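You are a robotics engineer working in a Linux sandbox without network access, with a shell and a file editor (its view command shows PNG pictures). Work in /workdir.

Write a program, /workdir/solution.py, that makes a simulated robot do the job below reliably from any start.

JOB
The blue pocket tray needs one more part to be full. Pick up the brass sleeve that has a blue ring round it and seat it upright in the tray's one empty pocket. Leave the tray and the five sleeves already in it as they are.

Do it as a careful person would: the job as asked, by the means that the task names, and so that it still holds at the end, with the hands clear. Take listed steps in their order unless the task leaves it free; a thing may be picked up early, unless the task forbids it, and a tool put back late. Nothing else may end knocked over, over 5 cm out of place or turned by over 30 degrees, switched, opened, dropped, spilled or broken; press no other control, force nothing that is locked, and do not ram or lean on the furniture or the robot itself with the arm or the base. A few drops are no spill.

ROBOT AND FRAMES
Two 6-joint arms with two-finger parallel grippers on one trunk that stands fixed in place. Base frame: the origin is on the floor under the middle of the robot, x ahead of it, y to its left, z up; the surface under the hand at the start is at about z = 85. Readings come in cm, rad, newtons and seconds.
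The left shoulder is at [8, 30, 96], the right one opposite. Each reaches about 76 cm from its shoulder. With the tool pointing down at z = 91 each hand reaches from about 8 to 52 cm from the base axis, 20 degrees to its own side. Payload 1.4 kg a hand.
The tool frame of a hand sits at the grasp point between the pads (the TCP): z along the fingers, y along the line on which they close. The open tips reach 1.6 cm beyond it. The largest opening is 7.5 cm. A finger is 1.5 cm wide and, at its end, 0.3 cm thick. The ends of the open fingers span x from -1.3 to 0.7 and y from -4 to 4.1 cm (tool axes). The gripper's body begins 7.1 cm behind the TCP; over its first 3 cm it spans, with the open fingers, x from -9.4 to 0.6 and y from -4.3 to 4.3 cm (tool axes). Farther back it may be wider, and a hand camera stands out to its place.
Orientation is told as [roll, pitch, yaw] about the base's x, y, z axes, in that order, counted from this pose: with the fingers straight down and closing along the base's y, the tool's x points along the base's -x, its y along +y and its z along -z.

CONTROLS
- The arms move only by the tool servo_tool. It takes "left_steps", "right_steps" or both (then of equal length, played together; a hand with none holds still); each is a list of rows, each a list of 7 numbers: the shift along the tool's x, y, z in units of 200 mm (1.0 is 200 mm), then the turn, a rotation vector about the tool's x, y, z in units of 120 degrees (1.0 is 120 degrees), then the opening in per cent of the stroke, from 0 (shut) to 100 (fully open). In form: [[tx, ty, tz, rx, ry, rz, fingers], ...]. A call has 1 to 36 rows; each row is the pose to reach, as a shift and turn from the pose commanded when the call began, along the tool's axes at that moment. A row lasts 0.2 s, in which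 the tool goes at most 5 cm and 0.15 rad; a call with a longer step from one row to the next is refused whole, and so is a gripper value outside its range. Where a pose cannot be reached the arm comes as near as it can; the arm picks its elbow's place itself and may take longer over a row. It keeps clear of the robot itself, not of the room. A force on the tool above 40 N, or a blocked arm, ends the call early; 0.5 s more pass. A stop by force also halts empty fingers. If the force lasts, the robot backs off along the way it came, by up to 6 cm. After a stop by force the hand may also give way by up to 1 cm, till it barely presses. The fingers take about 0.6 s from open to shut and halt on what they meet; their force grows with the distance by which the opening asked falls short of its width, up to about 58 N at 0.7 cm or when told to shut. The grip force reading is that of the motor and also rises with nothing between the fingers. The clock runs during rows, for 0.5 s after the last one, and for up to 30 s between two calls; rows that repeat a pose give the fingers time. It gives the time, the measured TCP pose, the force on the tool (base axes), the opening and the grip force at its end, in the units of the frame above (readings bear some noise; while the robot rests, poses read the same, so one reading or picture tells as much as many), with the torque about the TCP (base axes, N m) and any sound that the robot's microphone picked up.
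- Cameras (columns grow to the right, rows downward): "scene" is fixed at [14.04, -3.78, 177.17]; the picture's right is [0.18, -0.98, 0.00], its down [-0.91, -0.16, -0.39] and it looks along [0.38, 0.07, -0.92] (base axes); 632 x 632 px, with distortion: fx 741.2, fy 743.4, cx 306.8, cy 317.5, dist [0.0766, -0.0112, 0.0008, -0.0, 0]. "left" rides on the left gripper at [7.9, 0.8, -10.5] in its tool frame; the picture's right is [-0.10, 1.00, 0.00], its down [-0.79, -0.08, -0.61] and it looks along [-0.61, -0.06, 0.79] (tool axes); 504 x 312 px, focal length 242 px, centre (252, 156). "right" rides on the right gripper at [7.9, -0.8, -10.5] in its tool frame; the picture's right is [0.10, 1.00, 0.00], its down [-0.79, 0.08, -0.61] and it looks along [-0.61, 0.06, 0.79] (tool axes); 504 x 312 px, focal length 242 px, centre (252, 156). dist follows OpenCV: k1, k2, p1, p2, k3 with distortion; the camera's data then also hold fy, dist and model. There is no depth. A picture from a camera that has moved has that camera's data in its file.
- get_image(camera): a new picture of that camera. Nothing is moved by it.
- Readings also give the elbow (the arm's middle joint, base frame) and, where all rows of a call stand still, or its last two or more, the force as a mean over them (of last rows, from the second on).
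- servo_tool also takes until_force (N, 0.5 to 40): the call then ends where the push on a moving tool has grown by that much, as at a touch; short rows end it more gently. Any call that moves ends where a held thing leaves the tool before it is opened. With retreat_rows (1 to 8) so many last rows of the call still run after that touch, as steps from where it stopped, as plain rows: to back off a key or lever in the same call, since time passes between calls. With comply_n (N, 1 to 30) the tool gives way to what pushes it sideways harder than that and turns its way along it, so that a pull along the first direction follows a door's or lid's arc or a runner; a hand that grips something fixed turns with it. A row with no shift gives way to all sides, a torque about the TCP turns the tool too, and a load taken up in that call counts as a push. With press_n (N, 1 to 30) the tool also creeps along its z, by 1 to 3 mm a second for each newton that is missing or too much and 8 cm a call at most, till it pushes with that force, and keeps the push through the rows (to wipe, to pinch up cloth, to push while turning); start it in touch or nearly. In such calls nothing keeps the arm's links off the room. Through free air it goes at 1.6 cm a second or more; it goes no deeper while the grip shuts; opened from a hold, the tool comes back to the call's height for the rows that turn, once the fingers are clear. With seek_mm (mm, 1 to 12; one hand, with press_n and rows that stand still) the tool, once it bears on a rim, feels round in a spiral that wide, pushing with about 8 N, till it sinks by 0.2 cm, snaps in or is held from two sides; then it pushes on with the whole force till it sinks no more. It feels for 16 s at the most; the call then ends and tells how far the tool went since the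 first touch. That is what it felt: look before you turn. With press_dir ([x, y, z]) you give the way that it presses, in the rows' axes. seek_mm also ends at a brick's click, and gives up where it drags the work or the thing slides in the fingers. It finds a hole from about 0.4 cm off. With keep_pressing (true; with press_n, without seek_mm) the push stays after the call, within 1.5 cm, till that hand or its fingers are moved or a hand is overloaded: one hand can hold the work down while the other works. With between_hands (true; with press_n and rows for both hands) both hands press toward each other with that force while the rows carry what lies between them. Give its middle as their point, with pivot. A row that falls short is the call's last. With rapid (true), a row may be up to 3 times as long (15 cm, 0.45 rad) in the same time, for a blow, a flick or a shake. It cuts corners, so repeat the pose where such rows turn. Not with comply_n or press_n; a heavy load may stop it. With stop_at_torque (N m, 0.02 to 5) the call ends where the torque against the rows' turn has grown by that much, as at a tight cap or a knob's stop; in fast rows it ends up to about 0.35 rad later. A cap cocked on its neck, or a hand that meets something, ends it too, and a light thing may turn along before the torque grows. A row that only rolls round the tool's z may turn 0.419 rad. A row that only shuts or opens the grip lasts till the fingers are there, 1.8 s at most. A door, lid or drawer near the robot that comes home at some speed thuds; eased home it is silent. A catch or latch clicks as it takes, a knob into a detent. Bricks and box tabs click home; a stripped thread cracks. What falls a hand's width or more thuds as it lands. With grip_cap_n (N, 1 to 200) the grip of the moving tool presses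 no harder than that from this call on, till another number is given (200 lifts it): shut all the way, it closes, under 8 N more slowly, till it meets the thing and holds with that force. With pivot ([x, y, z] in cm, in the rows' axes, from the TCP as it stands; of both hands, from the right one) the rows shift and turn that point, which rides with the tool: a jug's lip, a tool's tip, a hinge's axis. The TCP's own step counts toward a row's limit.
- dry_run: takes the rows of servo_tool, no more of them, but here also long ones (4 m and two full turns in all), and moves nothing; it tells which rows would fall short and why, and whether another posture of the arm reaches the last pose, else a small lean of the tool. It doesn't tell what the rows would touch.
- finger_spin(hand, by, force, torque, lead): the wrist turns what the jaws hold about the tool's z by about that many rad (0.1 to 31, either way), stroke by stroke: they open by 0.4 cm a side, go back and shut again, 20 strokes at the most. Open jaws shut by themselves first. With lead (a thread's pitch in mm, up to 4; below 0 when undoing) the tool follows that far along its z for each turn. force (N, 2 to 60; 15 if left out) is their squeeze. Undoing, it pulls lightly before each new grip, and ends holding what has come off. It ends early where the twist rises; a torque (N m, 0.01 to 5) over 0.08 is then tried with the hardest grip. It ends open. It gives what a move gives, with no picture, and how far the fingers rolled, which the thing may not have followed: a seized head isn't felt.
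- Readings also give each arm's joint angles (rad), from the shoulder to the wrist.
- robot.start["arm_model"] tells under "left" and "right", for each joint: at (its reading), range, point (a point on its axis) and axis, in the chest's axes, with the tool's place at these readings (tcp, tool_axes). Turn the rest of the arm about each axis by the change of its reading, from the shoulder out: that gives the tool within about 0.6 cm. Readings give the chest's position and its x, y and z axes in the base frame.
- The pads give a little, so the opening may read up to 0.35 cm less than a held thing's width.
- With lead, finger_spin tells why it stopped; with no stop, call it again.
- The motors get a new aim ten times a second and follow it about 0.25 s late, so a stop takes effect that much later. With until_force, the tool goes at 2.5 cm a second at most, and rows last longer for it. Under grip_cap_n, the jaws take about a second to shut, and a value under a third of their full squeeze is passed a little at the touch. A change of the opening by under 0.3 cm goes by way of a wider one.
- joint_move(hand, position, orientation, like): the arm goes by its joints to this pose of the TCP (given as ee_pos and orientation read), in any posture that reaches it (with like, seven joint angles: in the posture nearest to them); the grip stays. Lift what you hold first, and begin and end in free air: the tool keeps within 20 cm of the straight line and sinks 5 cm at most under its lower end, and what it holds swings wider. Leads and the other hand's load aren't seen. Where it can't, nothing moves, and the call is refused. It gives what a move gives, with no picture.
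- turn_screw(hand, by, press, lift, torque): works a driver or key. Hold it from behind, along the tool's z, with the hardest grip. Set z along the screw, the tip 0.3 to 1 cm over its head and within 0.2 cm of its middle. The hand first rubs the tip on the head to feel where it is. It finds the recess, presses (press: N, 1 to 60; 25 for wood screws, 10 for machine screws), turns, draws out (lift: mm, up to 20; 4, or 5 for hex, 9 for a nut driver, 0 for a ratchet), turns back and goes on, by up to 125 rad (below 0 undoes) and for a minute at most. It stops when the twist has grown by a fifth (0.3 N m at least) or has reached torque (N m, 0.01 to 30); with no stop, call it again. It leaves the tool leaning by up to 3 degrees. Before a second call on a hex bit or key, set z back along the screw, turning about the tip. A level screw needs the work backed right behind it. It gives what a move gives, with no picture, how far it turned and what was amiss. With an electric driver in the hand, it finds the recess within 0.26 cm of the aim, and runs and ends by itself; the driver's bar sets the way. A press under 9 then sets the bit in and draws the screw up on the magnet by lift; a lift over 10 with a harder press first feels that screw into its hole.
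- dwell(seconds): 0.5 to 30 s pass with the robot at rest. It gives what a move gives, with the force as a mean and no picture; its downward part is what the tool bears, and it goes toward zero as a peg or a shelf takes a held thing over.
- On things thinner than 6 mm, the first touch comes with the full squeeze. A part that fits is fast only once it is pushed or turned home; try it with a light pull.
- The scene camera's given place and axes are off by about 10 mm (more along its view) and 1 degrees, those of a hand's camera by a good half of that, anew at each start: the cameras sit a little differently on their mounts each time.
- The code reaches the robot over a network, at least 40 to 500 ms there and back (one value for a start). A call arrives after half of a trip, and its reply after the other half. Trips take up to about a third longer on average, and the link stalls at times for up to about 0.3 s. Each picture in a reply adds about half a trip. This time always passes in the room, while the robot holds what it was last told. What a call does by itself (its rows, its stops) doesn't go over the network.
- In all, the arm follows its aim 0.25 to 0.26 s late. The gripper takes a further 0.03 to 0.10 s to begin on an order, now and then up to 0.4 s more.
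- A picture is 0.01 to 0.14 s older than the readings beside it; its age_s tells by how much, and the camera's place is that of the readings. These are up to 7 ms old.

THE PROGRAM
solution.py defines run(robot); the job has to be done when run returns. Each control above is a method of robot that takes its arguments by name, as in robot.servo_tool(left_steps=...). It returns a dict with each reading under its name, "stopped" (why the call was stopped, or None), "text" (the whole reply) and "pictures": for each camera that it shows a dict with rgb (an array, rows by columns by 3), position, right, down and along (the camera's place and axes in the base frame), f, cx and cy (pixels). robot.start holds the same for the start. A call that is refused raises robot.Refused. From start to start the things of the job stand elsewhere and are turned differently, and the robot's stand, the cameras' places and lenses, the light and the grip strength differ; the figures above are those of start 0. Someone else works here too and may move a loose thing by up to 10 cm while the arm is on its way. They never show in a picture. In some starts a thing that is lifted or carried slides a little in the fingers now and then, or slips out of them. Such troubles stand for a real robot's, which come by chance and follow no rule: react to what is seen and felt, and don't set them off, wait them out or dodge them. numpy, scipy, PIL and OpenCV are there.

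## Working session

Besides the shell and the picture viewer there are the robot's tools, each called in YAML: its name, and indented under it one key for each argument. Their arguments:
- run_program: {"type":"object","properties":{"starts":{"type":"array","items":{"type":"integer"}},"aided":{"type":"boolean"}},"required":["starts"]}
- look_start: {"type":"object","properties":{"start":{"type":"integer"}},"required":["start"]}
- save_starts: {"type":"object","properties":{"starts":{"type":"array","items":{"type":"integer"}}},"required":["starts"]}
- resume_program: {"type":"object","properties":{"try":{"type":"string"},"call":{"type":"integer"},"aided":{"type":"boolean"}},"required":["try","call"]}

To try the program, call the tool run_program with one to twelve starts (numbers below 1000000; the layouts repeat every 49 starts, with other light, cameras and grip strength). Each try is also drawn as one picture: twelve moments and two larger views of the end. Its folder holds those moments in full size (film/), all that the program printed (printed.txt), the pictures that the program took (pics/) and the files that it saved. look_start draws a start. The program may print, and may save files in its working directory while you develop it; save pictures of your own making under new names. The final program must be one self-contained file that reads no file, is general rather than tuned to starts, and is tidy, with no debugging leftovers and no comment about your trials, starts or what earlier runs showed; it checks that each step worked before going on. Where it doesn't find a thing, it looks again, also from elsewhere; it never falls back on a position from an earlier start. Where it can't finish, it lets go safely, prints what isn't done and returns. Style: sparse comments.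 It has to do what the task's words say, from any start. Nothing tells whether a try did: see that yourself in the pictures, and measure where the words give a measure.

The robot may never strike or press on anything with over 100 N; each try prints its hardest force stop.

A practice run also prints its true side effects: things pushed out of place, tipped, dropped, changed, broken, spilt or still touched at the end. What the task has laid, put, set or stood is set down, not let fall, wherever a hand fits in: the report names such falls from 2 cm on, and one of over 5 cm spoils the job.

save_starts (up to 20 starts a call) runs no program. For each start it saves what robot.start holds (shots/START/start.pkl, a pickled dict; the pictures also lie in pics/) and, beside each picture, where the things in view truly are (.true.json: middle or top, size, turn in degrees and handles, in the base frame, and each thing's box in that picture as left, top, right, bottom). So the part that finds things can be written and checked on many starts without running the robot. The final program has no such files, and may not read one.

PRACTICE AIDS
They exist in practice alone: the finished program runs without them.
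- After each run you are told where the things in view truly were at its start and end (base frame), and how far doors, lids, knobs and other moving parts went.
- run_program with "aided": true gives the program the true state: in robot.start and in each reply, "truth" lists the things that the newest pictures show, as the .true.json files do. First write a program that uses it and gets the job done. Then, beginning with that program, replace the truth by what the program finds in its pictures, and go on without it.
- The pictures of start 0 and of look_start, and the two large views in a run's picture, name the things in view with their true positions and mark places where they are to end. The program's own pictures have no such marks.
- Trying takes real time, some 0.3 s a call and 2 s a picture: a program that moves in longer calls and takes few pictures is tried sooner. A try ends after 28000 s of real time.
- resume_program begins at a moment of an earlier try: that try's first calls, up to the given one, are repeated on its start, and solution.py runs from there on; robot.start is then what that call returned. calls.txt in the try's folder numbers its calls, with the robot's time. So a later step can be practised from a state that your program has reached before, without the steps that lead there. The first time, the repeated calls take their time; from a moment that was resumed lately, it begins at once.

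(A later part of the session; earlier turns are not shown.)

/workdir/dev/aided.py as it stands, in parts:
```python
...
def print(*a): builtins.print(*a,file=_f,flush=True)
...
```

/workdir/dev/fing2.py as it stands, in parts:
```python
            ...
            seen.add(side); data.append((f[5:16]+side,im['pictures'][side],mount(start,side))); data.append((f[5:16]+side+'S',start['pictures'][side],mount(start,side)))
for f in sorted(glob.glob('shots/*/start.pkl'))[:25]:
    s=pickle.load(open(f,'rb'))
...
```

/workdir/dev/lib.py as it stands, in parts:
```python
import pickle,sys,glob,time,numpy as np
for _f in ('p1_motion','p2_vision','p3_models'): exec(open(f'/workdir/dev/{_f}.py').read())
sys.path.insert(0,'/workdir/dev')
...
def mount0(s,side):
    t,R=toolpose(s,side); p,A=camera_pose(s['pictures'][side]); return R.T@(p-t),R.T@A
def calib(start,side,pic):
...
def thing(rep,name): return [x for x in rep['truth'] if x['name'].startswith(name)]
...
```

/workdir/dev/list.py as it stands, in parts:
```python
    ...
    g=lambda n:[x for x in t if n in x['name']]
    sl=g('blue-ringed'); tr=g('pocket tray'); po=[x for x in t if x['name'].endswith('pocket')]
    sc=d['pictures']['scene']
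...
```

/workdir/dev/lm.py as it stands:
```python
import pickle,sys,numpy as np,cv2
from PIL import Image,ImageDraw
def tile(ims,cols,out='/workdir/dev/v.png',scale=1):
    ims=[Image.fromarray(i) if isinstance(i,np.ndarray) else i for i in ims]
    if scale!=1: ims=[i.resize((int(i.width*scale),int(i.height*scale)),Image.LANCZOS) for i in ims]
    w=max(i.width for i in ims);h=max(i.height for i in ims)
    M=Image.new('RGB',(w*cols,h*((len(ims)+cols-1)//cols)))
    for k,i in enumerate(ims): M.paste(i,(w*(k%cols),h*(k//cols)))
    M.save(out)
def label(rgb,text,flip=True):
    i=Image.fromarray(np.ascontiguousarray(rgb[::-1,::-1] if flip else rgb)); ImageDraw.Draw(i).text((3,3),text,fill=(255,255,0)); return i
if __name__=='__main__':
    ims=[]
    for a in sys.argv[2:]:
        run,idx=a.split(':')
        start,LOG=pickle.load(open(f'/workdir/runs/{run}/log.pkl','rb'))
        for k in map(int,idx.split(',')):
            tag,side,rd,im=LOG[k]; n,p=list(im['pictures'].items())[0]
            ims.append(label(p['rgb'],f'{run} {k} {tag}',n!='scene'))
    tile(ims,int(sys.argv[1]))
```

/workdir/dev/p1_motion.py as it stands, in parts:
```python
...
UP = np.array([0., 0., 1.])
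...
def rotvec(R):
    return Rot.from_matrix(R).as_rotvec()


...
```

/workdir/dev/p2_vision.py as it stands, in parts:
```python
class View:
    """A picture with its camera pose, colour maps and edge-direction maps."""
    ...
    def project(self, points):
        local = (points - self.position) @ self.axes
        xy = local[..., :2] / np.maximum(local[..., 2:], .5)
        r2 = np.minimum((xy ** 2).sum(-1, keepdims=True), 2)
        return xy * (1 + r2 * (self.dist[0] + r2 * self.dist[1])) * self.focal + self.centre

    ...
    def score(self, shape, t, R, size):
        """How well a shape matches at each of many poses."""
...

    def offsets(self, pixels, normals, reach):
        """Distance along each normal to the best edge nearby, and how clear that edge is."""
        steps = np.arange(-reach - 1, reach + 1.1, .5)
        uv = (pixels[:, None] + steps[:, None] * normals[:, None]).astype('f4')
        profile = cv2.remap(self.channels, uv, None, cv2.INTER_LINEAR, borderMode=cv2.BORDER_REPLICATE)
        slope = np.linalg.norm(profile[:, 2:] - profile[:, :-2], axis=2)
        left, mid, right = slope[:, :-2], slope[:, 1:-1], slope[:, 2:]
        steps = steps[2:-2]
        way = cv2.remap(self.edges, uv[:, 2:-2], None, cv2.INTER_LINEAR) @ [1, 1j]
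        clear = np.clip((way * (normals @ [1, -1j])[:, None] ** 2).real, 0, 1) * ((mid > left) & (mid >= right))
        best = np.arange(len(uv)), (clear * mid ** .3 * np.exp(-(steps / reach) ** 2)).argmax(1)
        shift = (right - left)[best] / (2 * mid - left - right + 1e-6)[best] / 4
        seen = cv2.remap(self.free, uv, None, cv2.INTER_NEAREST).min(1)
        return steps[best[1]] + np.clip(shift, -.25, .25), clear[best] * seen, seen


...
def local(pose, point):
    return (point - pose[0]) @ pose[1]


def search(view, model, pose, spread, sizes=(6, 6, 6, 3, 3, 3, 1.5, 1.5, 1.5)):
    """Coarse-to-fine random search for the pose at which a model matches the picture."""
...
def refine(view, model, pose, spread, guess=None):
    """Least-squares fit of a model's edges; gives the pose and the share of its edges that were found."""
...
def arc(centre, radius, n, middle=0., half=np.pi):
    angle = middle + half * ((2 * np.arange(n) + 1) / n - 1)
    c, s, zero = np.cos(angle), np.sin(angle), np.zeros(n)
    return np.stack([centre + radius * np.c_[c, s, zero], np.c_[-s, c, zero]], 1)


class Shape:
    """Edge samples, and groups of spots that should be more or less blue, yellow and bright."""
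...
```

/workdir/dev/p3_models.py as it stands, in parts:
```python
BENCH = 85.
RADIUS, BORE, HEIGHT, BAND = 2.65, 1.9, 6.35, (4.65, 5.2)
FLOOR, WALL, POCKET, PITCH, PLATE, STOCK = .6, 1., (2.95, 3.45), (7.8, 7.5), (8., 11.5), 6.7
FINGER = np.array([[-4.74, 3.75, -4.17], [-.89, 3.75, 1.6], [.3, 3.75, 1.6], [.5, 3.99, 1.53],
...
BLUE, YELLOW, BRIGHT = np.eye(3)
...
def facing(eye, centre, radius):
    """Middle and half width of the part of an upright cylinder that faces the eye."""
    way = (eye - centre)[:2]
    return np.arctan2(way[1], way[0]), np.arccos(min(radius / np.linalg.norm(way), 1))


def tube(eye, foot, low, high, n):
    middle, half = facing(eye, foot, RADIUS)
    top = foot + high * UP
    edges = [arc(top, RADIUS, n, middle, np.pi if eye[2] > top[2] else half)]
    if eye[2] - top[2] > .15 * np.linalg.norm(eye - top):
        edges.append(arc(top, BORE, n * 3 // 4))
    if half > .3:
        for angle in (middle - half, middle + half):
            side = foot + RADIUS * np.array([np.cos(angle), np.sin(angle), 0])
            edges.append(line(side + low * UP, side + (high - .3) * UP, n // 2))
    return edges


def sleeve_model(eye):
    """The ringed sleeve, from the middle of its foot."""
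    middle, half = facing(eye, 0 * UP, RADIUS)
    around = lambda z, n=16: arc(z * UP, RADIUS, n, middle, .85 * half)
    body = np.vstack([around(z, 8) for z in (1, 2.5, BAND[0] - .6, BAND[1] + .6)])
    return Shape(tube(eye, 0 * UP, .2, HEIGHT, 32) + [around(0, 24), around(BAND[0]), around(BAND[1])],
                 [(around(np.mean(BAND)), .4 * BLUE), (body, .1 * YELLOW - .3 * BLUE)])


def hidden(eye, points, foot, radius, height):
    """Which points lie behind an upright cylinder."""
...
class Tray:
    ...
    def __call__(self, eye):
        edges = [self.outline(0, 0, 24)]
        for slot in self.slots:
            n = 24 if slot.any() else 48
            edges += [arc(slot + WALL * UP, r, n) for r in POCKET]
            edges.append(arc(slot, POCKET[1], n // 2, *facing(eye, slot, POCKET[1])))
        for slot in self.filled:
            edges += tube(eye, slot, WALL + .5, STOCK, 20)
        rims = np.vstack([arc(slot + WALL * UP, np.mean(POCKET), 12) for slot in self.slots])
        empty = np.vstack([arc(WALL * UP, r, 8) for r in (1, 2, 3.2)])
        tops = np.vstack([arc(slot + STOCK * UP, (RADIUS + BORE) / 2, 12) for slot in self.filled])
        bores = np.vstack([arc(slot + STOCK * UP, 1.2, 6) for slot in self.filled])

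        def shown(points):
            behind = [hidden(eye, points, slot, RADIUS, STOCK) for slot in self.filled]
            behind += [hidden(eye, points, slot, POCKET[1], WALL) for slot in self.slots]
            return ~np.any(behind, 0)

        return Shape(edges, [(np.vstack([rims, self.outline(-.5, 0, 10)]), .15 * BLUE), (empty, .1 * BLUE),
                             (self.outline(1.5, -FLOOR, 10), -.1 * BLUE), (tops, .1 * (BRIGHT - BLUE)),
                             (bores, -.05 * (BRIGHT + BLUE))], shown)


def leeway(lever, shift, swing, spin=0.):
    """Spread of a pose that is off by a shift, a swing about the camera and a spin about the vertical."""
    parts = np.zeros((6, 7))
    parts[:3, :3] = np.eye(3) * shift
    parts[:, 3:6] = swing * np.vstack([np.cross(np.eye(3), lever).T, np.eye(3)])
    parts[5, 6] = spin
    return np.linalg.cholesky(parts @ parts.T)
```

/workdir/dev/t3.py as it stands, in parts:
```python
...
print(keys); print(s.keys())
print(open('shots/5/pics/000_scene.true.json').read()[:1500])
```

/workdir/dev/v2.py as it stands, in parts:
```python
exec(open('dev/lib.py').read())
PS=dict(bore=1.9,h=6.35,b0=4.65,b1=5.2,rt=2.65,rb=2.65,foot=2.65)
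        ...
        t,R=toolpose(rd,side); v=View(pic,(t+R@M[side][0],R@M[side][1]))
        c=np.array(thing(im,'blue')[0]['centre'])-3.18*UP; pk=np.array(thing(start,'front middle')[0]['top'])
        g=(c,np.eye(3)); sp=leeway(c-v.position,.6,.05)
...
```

```bash
cd /workdir; python3 - <<'E'
s=open('dev/p3_models.py').read()
s=s.replace("""RADIUS, BORE, HEIGHT, BAND = 2.65, 1.9, 6.35, (4.65, 5.2)
FLOOR, WALL, POCKET, PITCH, PLATE, STOCK = .6, 1., (2.95, 3.45), (7.8, 7.5), (8., 11.5), 6.7""",
"""RADIUS, BORE, HEIGHT, BAND = 2.63, 1.9, 6.2, (4.66, 5.11)
FLOOR, WALL, POCKET, PITCH, PLATE, STOCK = .6, 1., (3.07, 3.6), (7.8, 7.5), (8.1, 11.45), (2.71, 6.6)""")
s=s.replace("""def tube(eye, foot, low, high, n):
    middle, half = facing(eye, foot, RADIUS)
    top = foot + high * UP
    edges = [arc(top, RADIUS, n,""","""def tube(eye, foot, low, radius, high, n):
    middle, half = facing(eye, foot, radius)
    top = foot + high * UP
    edges = [arc(top, radius, n,""").replace("side = foot + RADIUS * np","side = foot + radius * np")
s=s.replace("tube(eye, 0 * UP, .2, HEIGHT, 32)","tube(eye, 0 * UP, .2, RADIUS, HEIGHT, 32)").replace("tube(eye, slot, WALL + .5, STOCK, 20)","tube(eye, slot, WALL + .5, *STOCK, 20)")
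s=s.replace("slot + STOCK * UP","slot + STOCK[1] * UP").replace("hidden(eye, points, slot, RADIUS, STOCK)","hidden(eye, points, slot, *STOCK)")
open('dev/p3_models.py','w').write(s)
E
cat > dev/p4_find.py <<'E'


def spun(angles):
    return Rot.from_rotvec(np.multiply.outer(angles, UP)).as_matrix()


def peaks(points, scores, apart, count):
    """Indices of the best points that lie apart from each other."""
    scores, best = scores.copy(), []
    while len(best) < count and np.isfinite(scores).any():
        best.append(scores.argmax())
        scores[np.linalg.norm(points - points[best[-1]], axis=1) < apart] = -np.inf
    return best


def find_rims(view):
    """Feet of what look like upright sleeves on the bench, and how clear each one is."""
    top = (HEIGHT + .5) * UP
    shape = Shape([arc(top, RADIUS, 20), arc(top, BORE, 16)],
                  [(arc(top, (RADIUS + BORE) / 2, 16), .5 * BRIGHT), (arc(top, 1.4, 10), -.3 * BRIGHT)])
    grid = np.mgrid[25:92:.45, -55:65:.45, BENCH:BENCH + 1].reshape(3, -1).T
    pixels = view.project(grid + top)
    grid = grid[((pixels > 0) & (pixels < view.free.shape[::-1])).all(1)]
    if len(grid) < 20:
        return grid[:0], np.zeros(0)
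    scores = np.concatenate([view.score(shape, part, np.eye(3)[None], 1.5) for part in np.array_split(grid, 20)])
    best = [k for k in peaks(grid, scores, 4, 25) if scores[k] > .3]
    return grid[best], scores[best]


def fit(view, model, guess, shift, swing, spin=0.):
    spread = leeway(guess[0] - view.position, shift, swing, spin)
    pose, share = refine(view, model, search(view, model, guess, spread), spread, guess)
    shape = model(local(pose, view.position))
    tint = view.tint(shape, pose)
    return pose, share, tint


def find_tray(view, rims, scores):
    """The tray whose filled pockets best explain the rims."""
    turns, options = spun(np.radians(np.arange(0, 360, 4))), []
    for tray in map(Tray, (-1, 0, 1)):
        slots = np.vstack([0 * UP, tray.filled]) @ turns.swapaxes(1, 2)
        for rim in rims:
            for k in range(1, 6):
                places = slots + rim - slots[:, k:k + 1]
                near = (np.exp(-((places[:, :, None] - rims) ** 2).sum(-1)) * scores).max(2)
                votes = near[:, 1:].sum(1) - near[:, 0]
                best = votes.argmax()
                options.append((votes[best], tray, (places[best, 0] + FLOOR * UP, turns[best])))
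    if not options:
        return None
    marks = np.array([np.r_[t, 10 * R[:2, 0]] for _, _, (t, R) in options])
    fits = [(options[k][1], *fit(view, options[k][1], options[k][2], .6, .015, .03))
            for k in peaks(marks, np.array([o[0] for o in options]), 3, 4)]
    return max(fits, key=lambda f: f[2] + f[3])
E
python3 - <<'E'
s=open('/workdir/dev/p2_vision.py').read()
s=s.replace('''    def offsets(self''','''    def tint(self, shape, pose):
        """How well the colours match where the shape is in view; 1 at best."""
        uv = self.project(shape.spots @ pose[1].T + pose[0]).astype('f4')[None]
        tints = shape.tints * cv2.remap(self.free, uv, None, cv2.INTER_NEAREST).T
        colours = cv2.remap(self.colours, uv, None, cv2.INTER_LINEAR)[0]
        return (colours * tints).sum() / max(np.abs(tints).sum(), .3 * np.abs(shape.tints).sum())

    def offsets(self''')
open('/workdir/dev/p2_vision.py','w').write(s)
E
sed -i "s/'p3_models')/'p3_models','p4_find')/" dev/lib.py
cat > dev/s1.py <<'E'
exec(open('dev/lib.py').read())
D=[]
for f in sorted(glob.glob('shots/*/start.pkl'),key=lambda f:int(f.split('/')[1]))[int(sys.argv[1])::2]:
    s=pickle.load(open(f,'rb')); import json
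    s['truth']=json.load(open(f.replace('start.pkl','pics/000_scene.true.json')))['things']; D.append((f.split('/')[1],s['pictures']['scene'],s))
for n,pic,s in D:
    t0=time.time(); v=View(pic); rims,sc=find_rims(v); T,P,q,c=find_tray(v,rims,sc)
    pk=thing(s,'front middle'); pk=np.array(pk[0]['top']) if pk else np.array(thing(s,'pocket tray')[0]['centre'])-[3.9,0,.2]
    b=thing(s,'blue'); b=np.array(b[0]['centre'])-3.2*UP if b else np.zeros(3)
    out=[k for k in range(len(rims)) if (np.abs(local(P,rims[k])-T.middle)[:2]>PLATE).any()]
    e=(P[0]-pk)*[1,1,0]
    print(n.ljust(6),'col',T.middle[1],'err',(P[0]-pk).round(1),'yaw',round(np.degrees(rotvec(P[1])[2]),1),round(q,2),round(c,2),'|',' '.join((f'*{sc[k]:.2f}{(rims[k]-b)[:2].round(1)}' if np.linalg.norm(rims[k]-b-e)<3 else f'{sc[k]:.2f}({rims[k][0]:.0f},{rims[k][1]:.0f})') for k in out[:5]),round(time.time()-t0,1))
E
export OMP_NUM_THREADS=1; (python3 dev/s1.py 0 > /tmp/a0 & python3 dev/s1.py 1 > /tmp/a1; wait); sort -n /tmp/a0 /tmp/a1
```

```text
0      col 0.0 err [-0.5  0.7 -1.1] yaw 0.4 0.86 0.95 | *1.65[-1.1  1.3] 0.70(72,-32) 0.56(90,10) 0.52(90,-14) 0.52(60,-1) 2.3
1      col 0.0 err [0.4 0.  0.5] yaw 0.1 0.78 0.89 | *1.55[ 0.3 -0.2] 0.74(80,-33) 0.49(71,17) 0.46(87,17) 0.46(87,6) 2.2
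2      col 0.0 err [ 0.8 -0.3  0.1] yaw -1.3 0.84 0.94 | *1.59[ 0.1 -0.6] 0.57(77,21) 0.45(77,10) 0.36(37,36) 0.36(46,-22) 2.1
3      col 0.0 err [-0.8  0.2 -0.3] yaw -0.6 0.8 0.91 | *1.53[-1.7  0.2] 0.75(77,-33) 0.51(37,-32) 0.49(69,14) 0.44(84,14) 2.2
4      col 0.0 err [-1.4 -1.2 -0. ] yaw 0.1 0.81 0.92 | *1.66[-1.4 -1. ] 0.67(78,-39) 0.49(70,9) 0.46(70,-2) 0.46(85,-2) 2.1
5      col 0.0 err [-0.2  1.5  0.8] yaw 0.4 0.85 0.88 | *1.62[-0.1  1.3] 0.52(31,-32) 0.44(86,-1) 0.43(70,-1) 0.41(38,40) 2.1
6      col 0.0 err [-0.7 -0.6 -0.2] yaw 0.3 0.88 0.95 | *1.50[-0.5 -0.5] 0.44(38,37) 0.40(73,14) 0.38(73,4) 0.37(32,38) 2.1
7      col 0.0 err [-0.7 -1.2 -0.3] yaw -0.6 0.85 0.94 | *1.53[-1.  -1.4] 0.52(74,17) 0.49(75,6) 0.48(90,6) 0.46(90,16) 2.2
8      col 0.0 err [ 2.  -1.  -0.1] yaw -0.3 0.87 0.93 | *1.54[ 1.6 -0.7] 0.43(72,1) 0.39(73,12) 0.36(49,41) 0.36(52,32) 2.1
9      col 0.0 err [-0.2 -1.6  0.9] yaw -0.4 0.71 0.57 | *1.70[-0.3 -1.7] 0.53(37,-37) 0.49(39,35) 0.48(67,11) 0.46(84,11) 2.2
10     col 0.0 err [ 0.  -0.9  0.1] yaw -0.3 0.84 0.89 | *1.65[-0.1 -1. ] 0.60(84,-30) 0.41(67,2) 0.37(67,13) 0.36(48,-32) 2.1
11     col 0.0 err [-2.6 -0.5 -2. ] yaw 1.1 0.78 0.9 | *1.57[-2.5  0.1] 0.76(81,-32) 0.49(72,15) 0.48(87,5) 0.47(73,5) 2.1
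12     col 0.0 err [-1.1 -1.9 -0.5] yaw -0.0 0.73 0.73 | *1.54[-1.1 -1.6] 0.67(78,-40) 0.45(70,10) 0.44(70,21) 0.44(84,-47) 2.1
13     col 0.0 err [-1.2 -2.  -1.1] yaw 0.5 0.76 0.86 | *1.64[-1.4 -2. ] 0.44(85,10) 0.44(70,21) 0.44(70,10) 0.43(43,-35) 2.1
14     col 0.0 err [ 0.1 -0.5 -0.6] yaw 0.1 0.85 0.92 | *1.57[ 0.2 -1. ] 0.45(54,17) 0.44(37,44) 0.42(72,10) 0.42(72,21) 2.0
15     col 0.0 err [-0.4 -0.1 -1.3] yaw -1.0 0.79 0.95 | *1.61[-1.5  0.2] 0.73(71,-33) 0.46(56,9) 0.42(71,9) 0.41(56,-1) 2.1
16     col 0.0 err [0.1 1.6 0.2] yaw 0.3 0.83 0.91 | *1.64[0.  1.9] 0.70(84,-34) 0.53(30,37) 0.51(72,11) 0.51(91,-53) 2.2
17     col 0.0 err [-0.2  0.2 -1.1] yaw 0.4 0.82 0.93 | *1.55[-0.6  0.4] 0.73(78,-37) 0.53(70,10) 0.48(85,-43) 0.48(70,-1) 2.1
18     col 0.0 err [-0.4 -0.7  1.6] yaw 0.4 0.86 0.89 | *1.59[ 0.5 -0.6] 0.65(80,-35) 0.53(71,16) 0.53(71,4) 0.46(87,16) 2.0
19     col 0.0 err [0.1 0.9 0.5] yaw -0.4 0.84 0.95 | *1.59[0.  0.6] 0.70(84,-33) 0.60(38,-43) 0.52(77,4) 0.52(29,-37) 2.2
20     col 0.0 err [0.9 0.3 0.7] yaw -0.1 0.85 0.89 | *1.58[0.9 0.3] 0.46(27,45) 0.43(74,13) 0.42(26,-8) 0.39(74,25) 2.1
21     col 0.0 err [0.8 1.3 1.9] yaw 0.2 0.89 0.89 | *1.60[0.7 1. ] 0.39(28,37) 0.38(42,33) 0.35(35,-33) 0.33(45,-23) 2.1
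22     col 0.0 err [ 0.4 -1.9  0.1] yaw -0.2 0.86 0.81 | *1.61[ 0.1 -1.9] 0.65(79,-36) 0.46(86,5) 0.45(71,5) 0.39(70,16) 2.1
23     col 0.0 err [ 2.5 -1.   0.9] yaw -0.5 0.86 0.89 | *1.62[ 2.8 -1.1] 0.51(74,3) 0.49(74,14) 0.46(89,3) 0.43(89,14) 2.1
24     col 0.0 err [-1.  -0.9  1.2] yaw -0.3 0.79 0.89 | *1.61[-0.8 -1.2] 0.54(83,-35) 0.51(67,9) 0.49(67,-2) 0.47(34,-33) 2.2
25     col 0.0 err [ 0.4 -0.5 -1.7] yaw 0.5 0.84 0.92 | *1.63[-0.2  0.2] 0.68(79,-37) 0.46(70,12) 0.46(86,2) 0.43(86,12) 2.2
26     col 0.0 err [ 0.7 -0.1 -0.5] yaw -0.5 0.86 0.89 | *1.61[ 0.2 -0.8] 1.58(89,64) 1.50(79,65) 0.46(54,22) 0.44(35,44) 2.1
27     col 0.0 err [-0.9  0.5 -1.4] yaw -0.2 0.86 0.93 | *1.59[-1.4  0.8] 1.54(81,56) 0.59(82,-38) 0.47(75,0) 0.46(90,0) 2.3
28     col 0.0 err [1.5 2.1 0.7] yaw 0.2 0.7 0.79 | *1.67[1.5 2.1] 0.55(38,42) 0.50(68,21) 0.49(68,10) 0.49(84,10) 2.1
29     col 0.0 err [1.8 3.8 1.5] yaw -1.0 0.87 0.94 | *1.48[1.2 3.6] 0.42(34,52) 0.42(74,19) 0.41(41,47) 0.41(35,60) 2.0
30     col 0.0 err [-0.6  2.2  0.4] yaw -0.5 0.86 0.93 | *1.58[-0.9  2. ] 0.49(32,48) 0.44(72,13) 0.42(72,24) 0.41(63,21) 2.0
31     col 0.0 err [ 0.4 -1.7 -0.7] yaw 0.5 0.63 0.55 | *1.61[ 0.6 -1.7] 0.44(83,9) 0.41(66,20) 0.40(66,9) 0.35(43,42) 2.1
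32     col 0.0 err [-1.3 -0.2  0.1] yaw 0.3 0.82 0.88 | *1.59[-1.  -0.2] 0.38(33,46) 0.38(39,41) 0.35(66,6) 0.35(38,45) 2.0
33     col 0.0 err [1.3 0.3 0.7] yaw -0.3 0.81 0.84 | *1.59[1.1 0.5] 0.52(33,38) 0.47(27,61) 0.45(49,43) 0.45(46,-32) 2.1
34     col 0.0 err [ 1.6 -1.4  0.2] yaw 0.1 0.8 0.86 | *1.60[ 1.7 -1.3] 0.66(82,-41) 0.52(73,1) 0.50(88,12) 0.50(73,12) 2.3
35     col 0.0 err [1.7 1.  0.6] yaw -1.1 0.83 0.9 | *1.60[1.1 0.3] 0.48(79,22) 0.47(79,11) 0.47(39,39) 0.41(38,34) 2.2
36     col 0.0 err [ 1.1 -0.7 -0.1] yaw -1.4 0.83 0.88 | *1.57[ 0.2 -0.5] 0.46(66,2) 0.44(66,13) 0.38(35,-31) 0.32(60,33) 2.2
37     col 0.0 err [ 0.2 -0.9 -0.2] yaw 0.1 0.77 0.85 | *1.62[ 0.2 -0.8] 0.67(79,-41) 0.46(72,10) 0.45(41,44) 0.43(71,21) 2.4
38     col 0.0 err [-0.6 -0.8 -1.7] yaw 0.1 0.84 0.94 | *1.59[-1.8 -0.5] 0.52(74,5) 0.49(74,-6) 0.47(89,-6) 0.46(89,5) 2.2
39     col 0.0 err [1.4 1.  1.9] yaw -0.6 0.72 0.75 | *1.55[1.4 1. ] 0.54(75,-39) 0.49(68,6) 0.45(68,18) 0.42(50,-33) 2.1
40     col 0.0 err [ 1.2 -2.   0.7] yaw 1.0 0.79 0.88 | *1.65[ 2.  -1.9] 0.47(73,10) 0.47(74,-1) 0.41(89,-1) 0.41(43,-49) 2.2
41     col 0.0 err [ 0.7 -0.8  0.3] yaw 0.2 0.76 0.76 | *1.64[ 0.8 -1. ] 0.44(73,12) 0.42(43,38) 0.41(88,12) 0.40(72,23) 2.2
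42     col 0.0 err [-0.4  0.1  0.9] yaw 0.2 0.75 0.74 | *1.69[-0.4  0. ] 0.48(72,27) 0.48(37,42) 0.43(72,16) 0.39(37,36) 2.1
43     col 0.0 err [ 1.2 -0.  -1.5] yaw 0.2 0.88 0.93 | *1.51[ 1.2 -0. ] 0.43(33,43) 0.41(29,35) 0.40(78,5) 0.40(25,0) 2.1
44     col 0.0 err [-0.7 -0.2  2.4] yaw -1.0 0.81 0.94 | *1.50[-0.7 -0.9] 0.50(70,9) 0.47(70,-2) 0.46(86,9) 0.44(86,-2) 2.3
45     col 0.0 err [1.5 1.1 0. ] yaw 0.3 0.84 0.93 | *1.59[1.3 1. ] 0.66(80,-37) 0.48(88,-0) 0.46(73,-1) 0.45(73,11) 2.3
46     col 0.0 err [ 0.8 -0.6 -0.4] yaw -0.6 0.88 0.94 | *1.47[-0.1 -0.6] 0.50(73,2) 0.47(88,2) 0.47(88,12) 0.47(72,12) 2.2
47     col 0.0 err [-1.2  0.9  0.3] yaw 0.8 0.85 0.84 | *1.65[-0.7  1.1] 0.46(30,31) 0.44(30,35) 0.40(71,18) 0.36(71,29) 2.2
48     col 0.0 err [ 0.3 -1.1 -1.3] yaw 0.2 0.77 0.85 | *1.57[ 0.8 -1. ] 0.49(31,42) 0.47(31,48) 0.47(68,19) 0.43(68,8) 2.1
49     col 0.0 err [-0.4  0.3 -0.8] yaw 0.1 0.83 0.91 | *1.58[-0.6  0.9] 0.71(74,-32) 0.62(91,9) 0.62(91,-14) 0.57(91,-6) 2.3
50     col 0.0 err [-0.5 -0.  -1.2] yaw -1.5 0.9 0.84 | *1.64[-0.6  0.3] 0.43(30,32) 0.36(73,7) 0.34(36,33) 0.31(32,3) 2.2
51     col 0.0 err [-0.6 -0.7  0.8] yaw -0.3 0.84 0.91 | *1.62[-0.3 -1.1] 0.48(77,21) 0.44(77,9) 0.43(28,38) 0.41(32,36) 2.1
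75     col 0.0 err [2.1 1.4 1.6] yaw -0.3 0.82 0.86 | *1.58[2.5 1.4] 0.48(74,17) 0.48(91,17) 0.47(74,28) 0.45(37,54) 2.0
84     col 0.0 err [ 0.2 -1.3  1.1] yaw 0.1 0.77 0.85 | *1.61[ 0.7 -1.4] 0.68(86,-36) 0.50(77,9) 0.48(77,20) 0.44(46,38) 2.3
100    col 0.0 err [ 1.  -1.2 -1.3] yaw 0.7 0.78 0.89 | *1.54[ 0.5 -1.1] 0.70(86,-39) 0.48(76,20) 0.46(77,9) 0.44(92,20) 2.2
133    col 0.0 err [-0.3  0.8  0.9] yaw -0.4 0.77 0.84 | *1.59[-0.2  0.3] 0.72(84,-32) 0.51(76,11) 0.48(76,22) 0.47(47,40) 2.2
1002   col 0.0 err [-1.2  0.3 -1.8] yaw 0.5 0.71 0.81 | *1.57[-1.2  1.2] 0.42(40,30) 0.39(70,9) 0.37(40,-22) 0.36(70,20) 2.1
5035   col 0.0 err [ 1.  -0.7  0.6] yaw -0.7 0.75 0.8 | *1.65[ 0.7 -0.8] 0.65(80,-40) 0.53(73,9) 0.47(72,21) 0.45(88,20) 2.2
20026  col 0.0 err [-1.4 -1.1 -1.8] yaw -0.2 0.81 0.92 | *1.59[-2.4 -0.9] 0.68(77,-39) 0.49(69,1) 0.48(69,12) 0.46(84,1) 2.1
300016 col 0.0 err [-0.2 -1.1  0.6] yaw 0.5 0.85 0.93 | *1.55[ 0.  -0.9] 0.70(84,-36) 0.47(76,5) 0.45(92,5) 0.45(77,-6) 2.1
```

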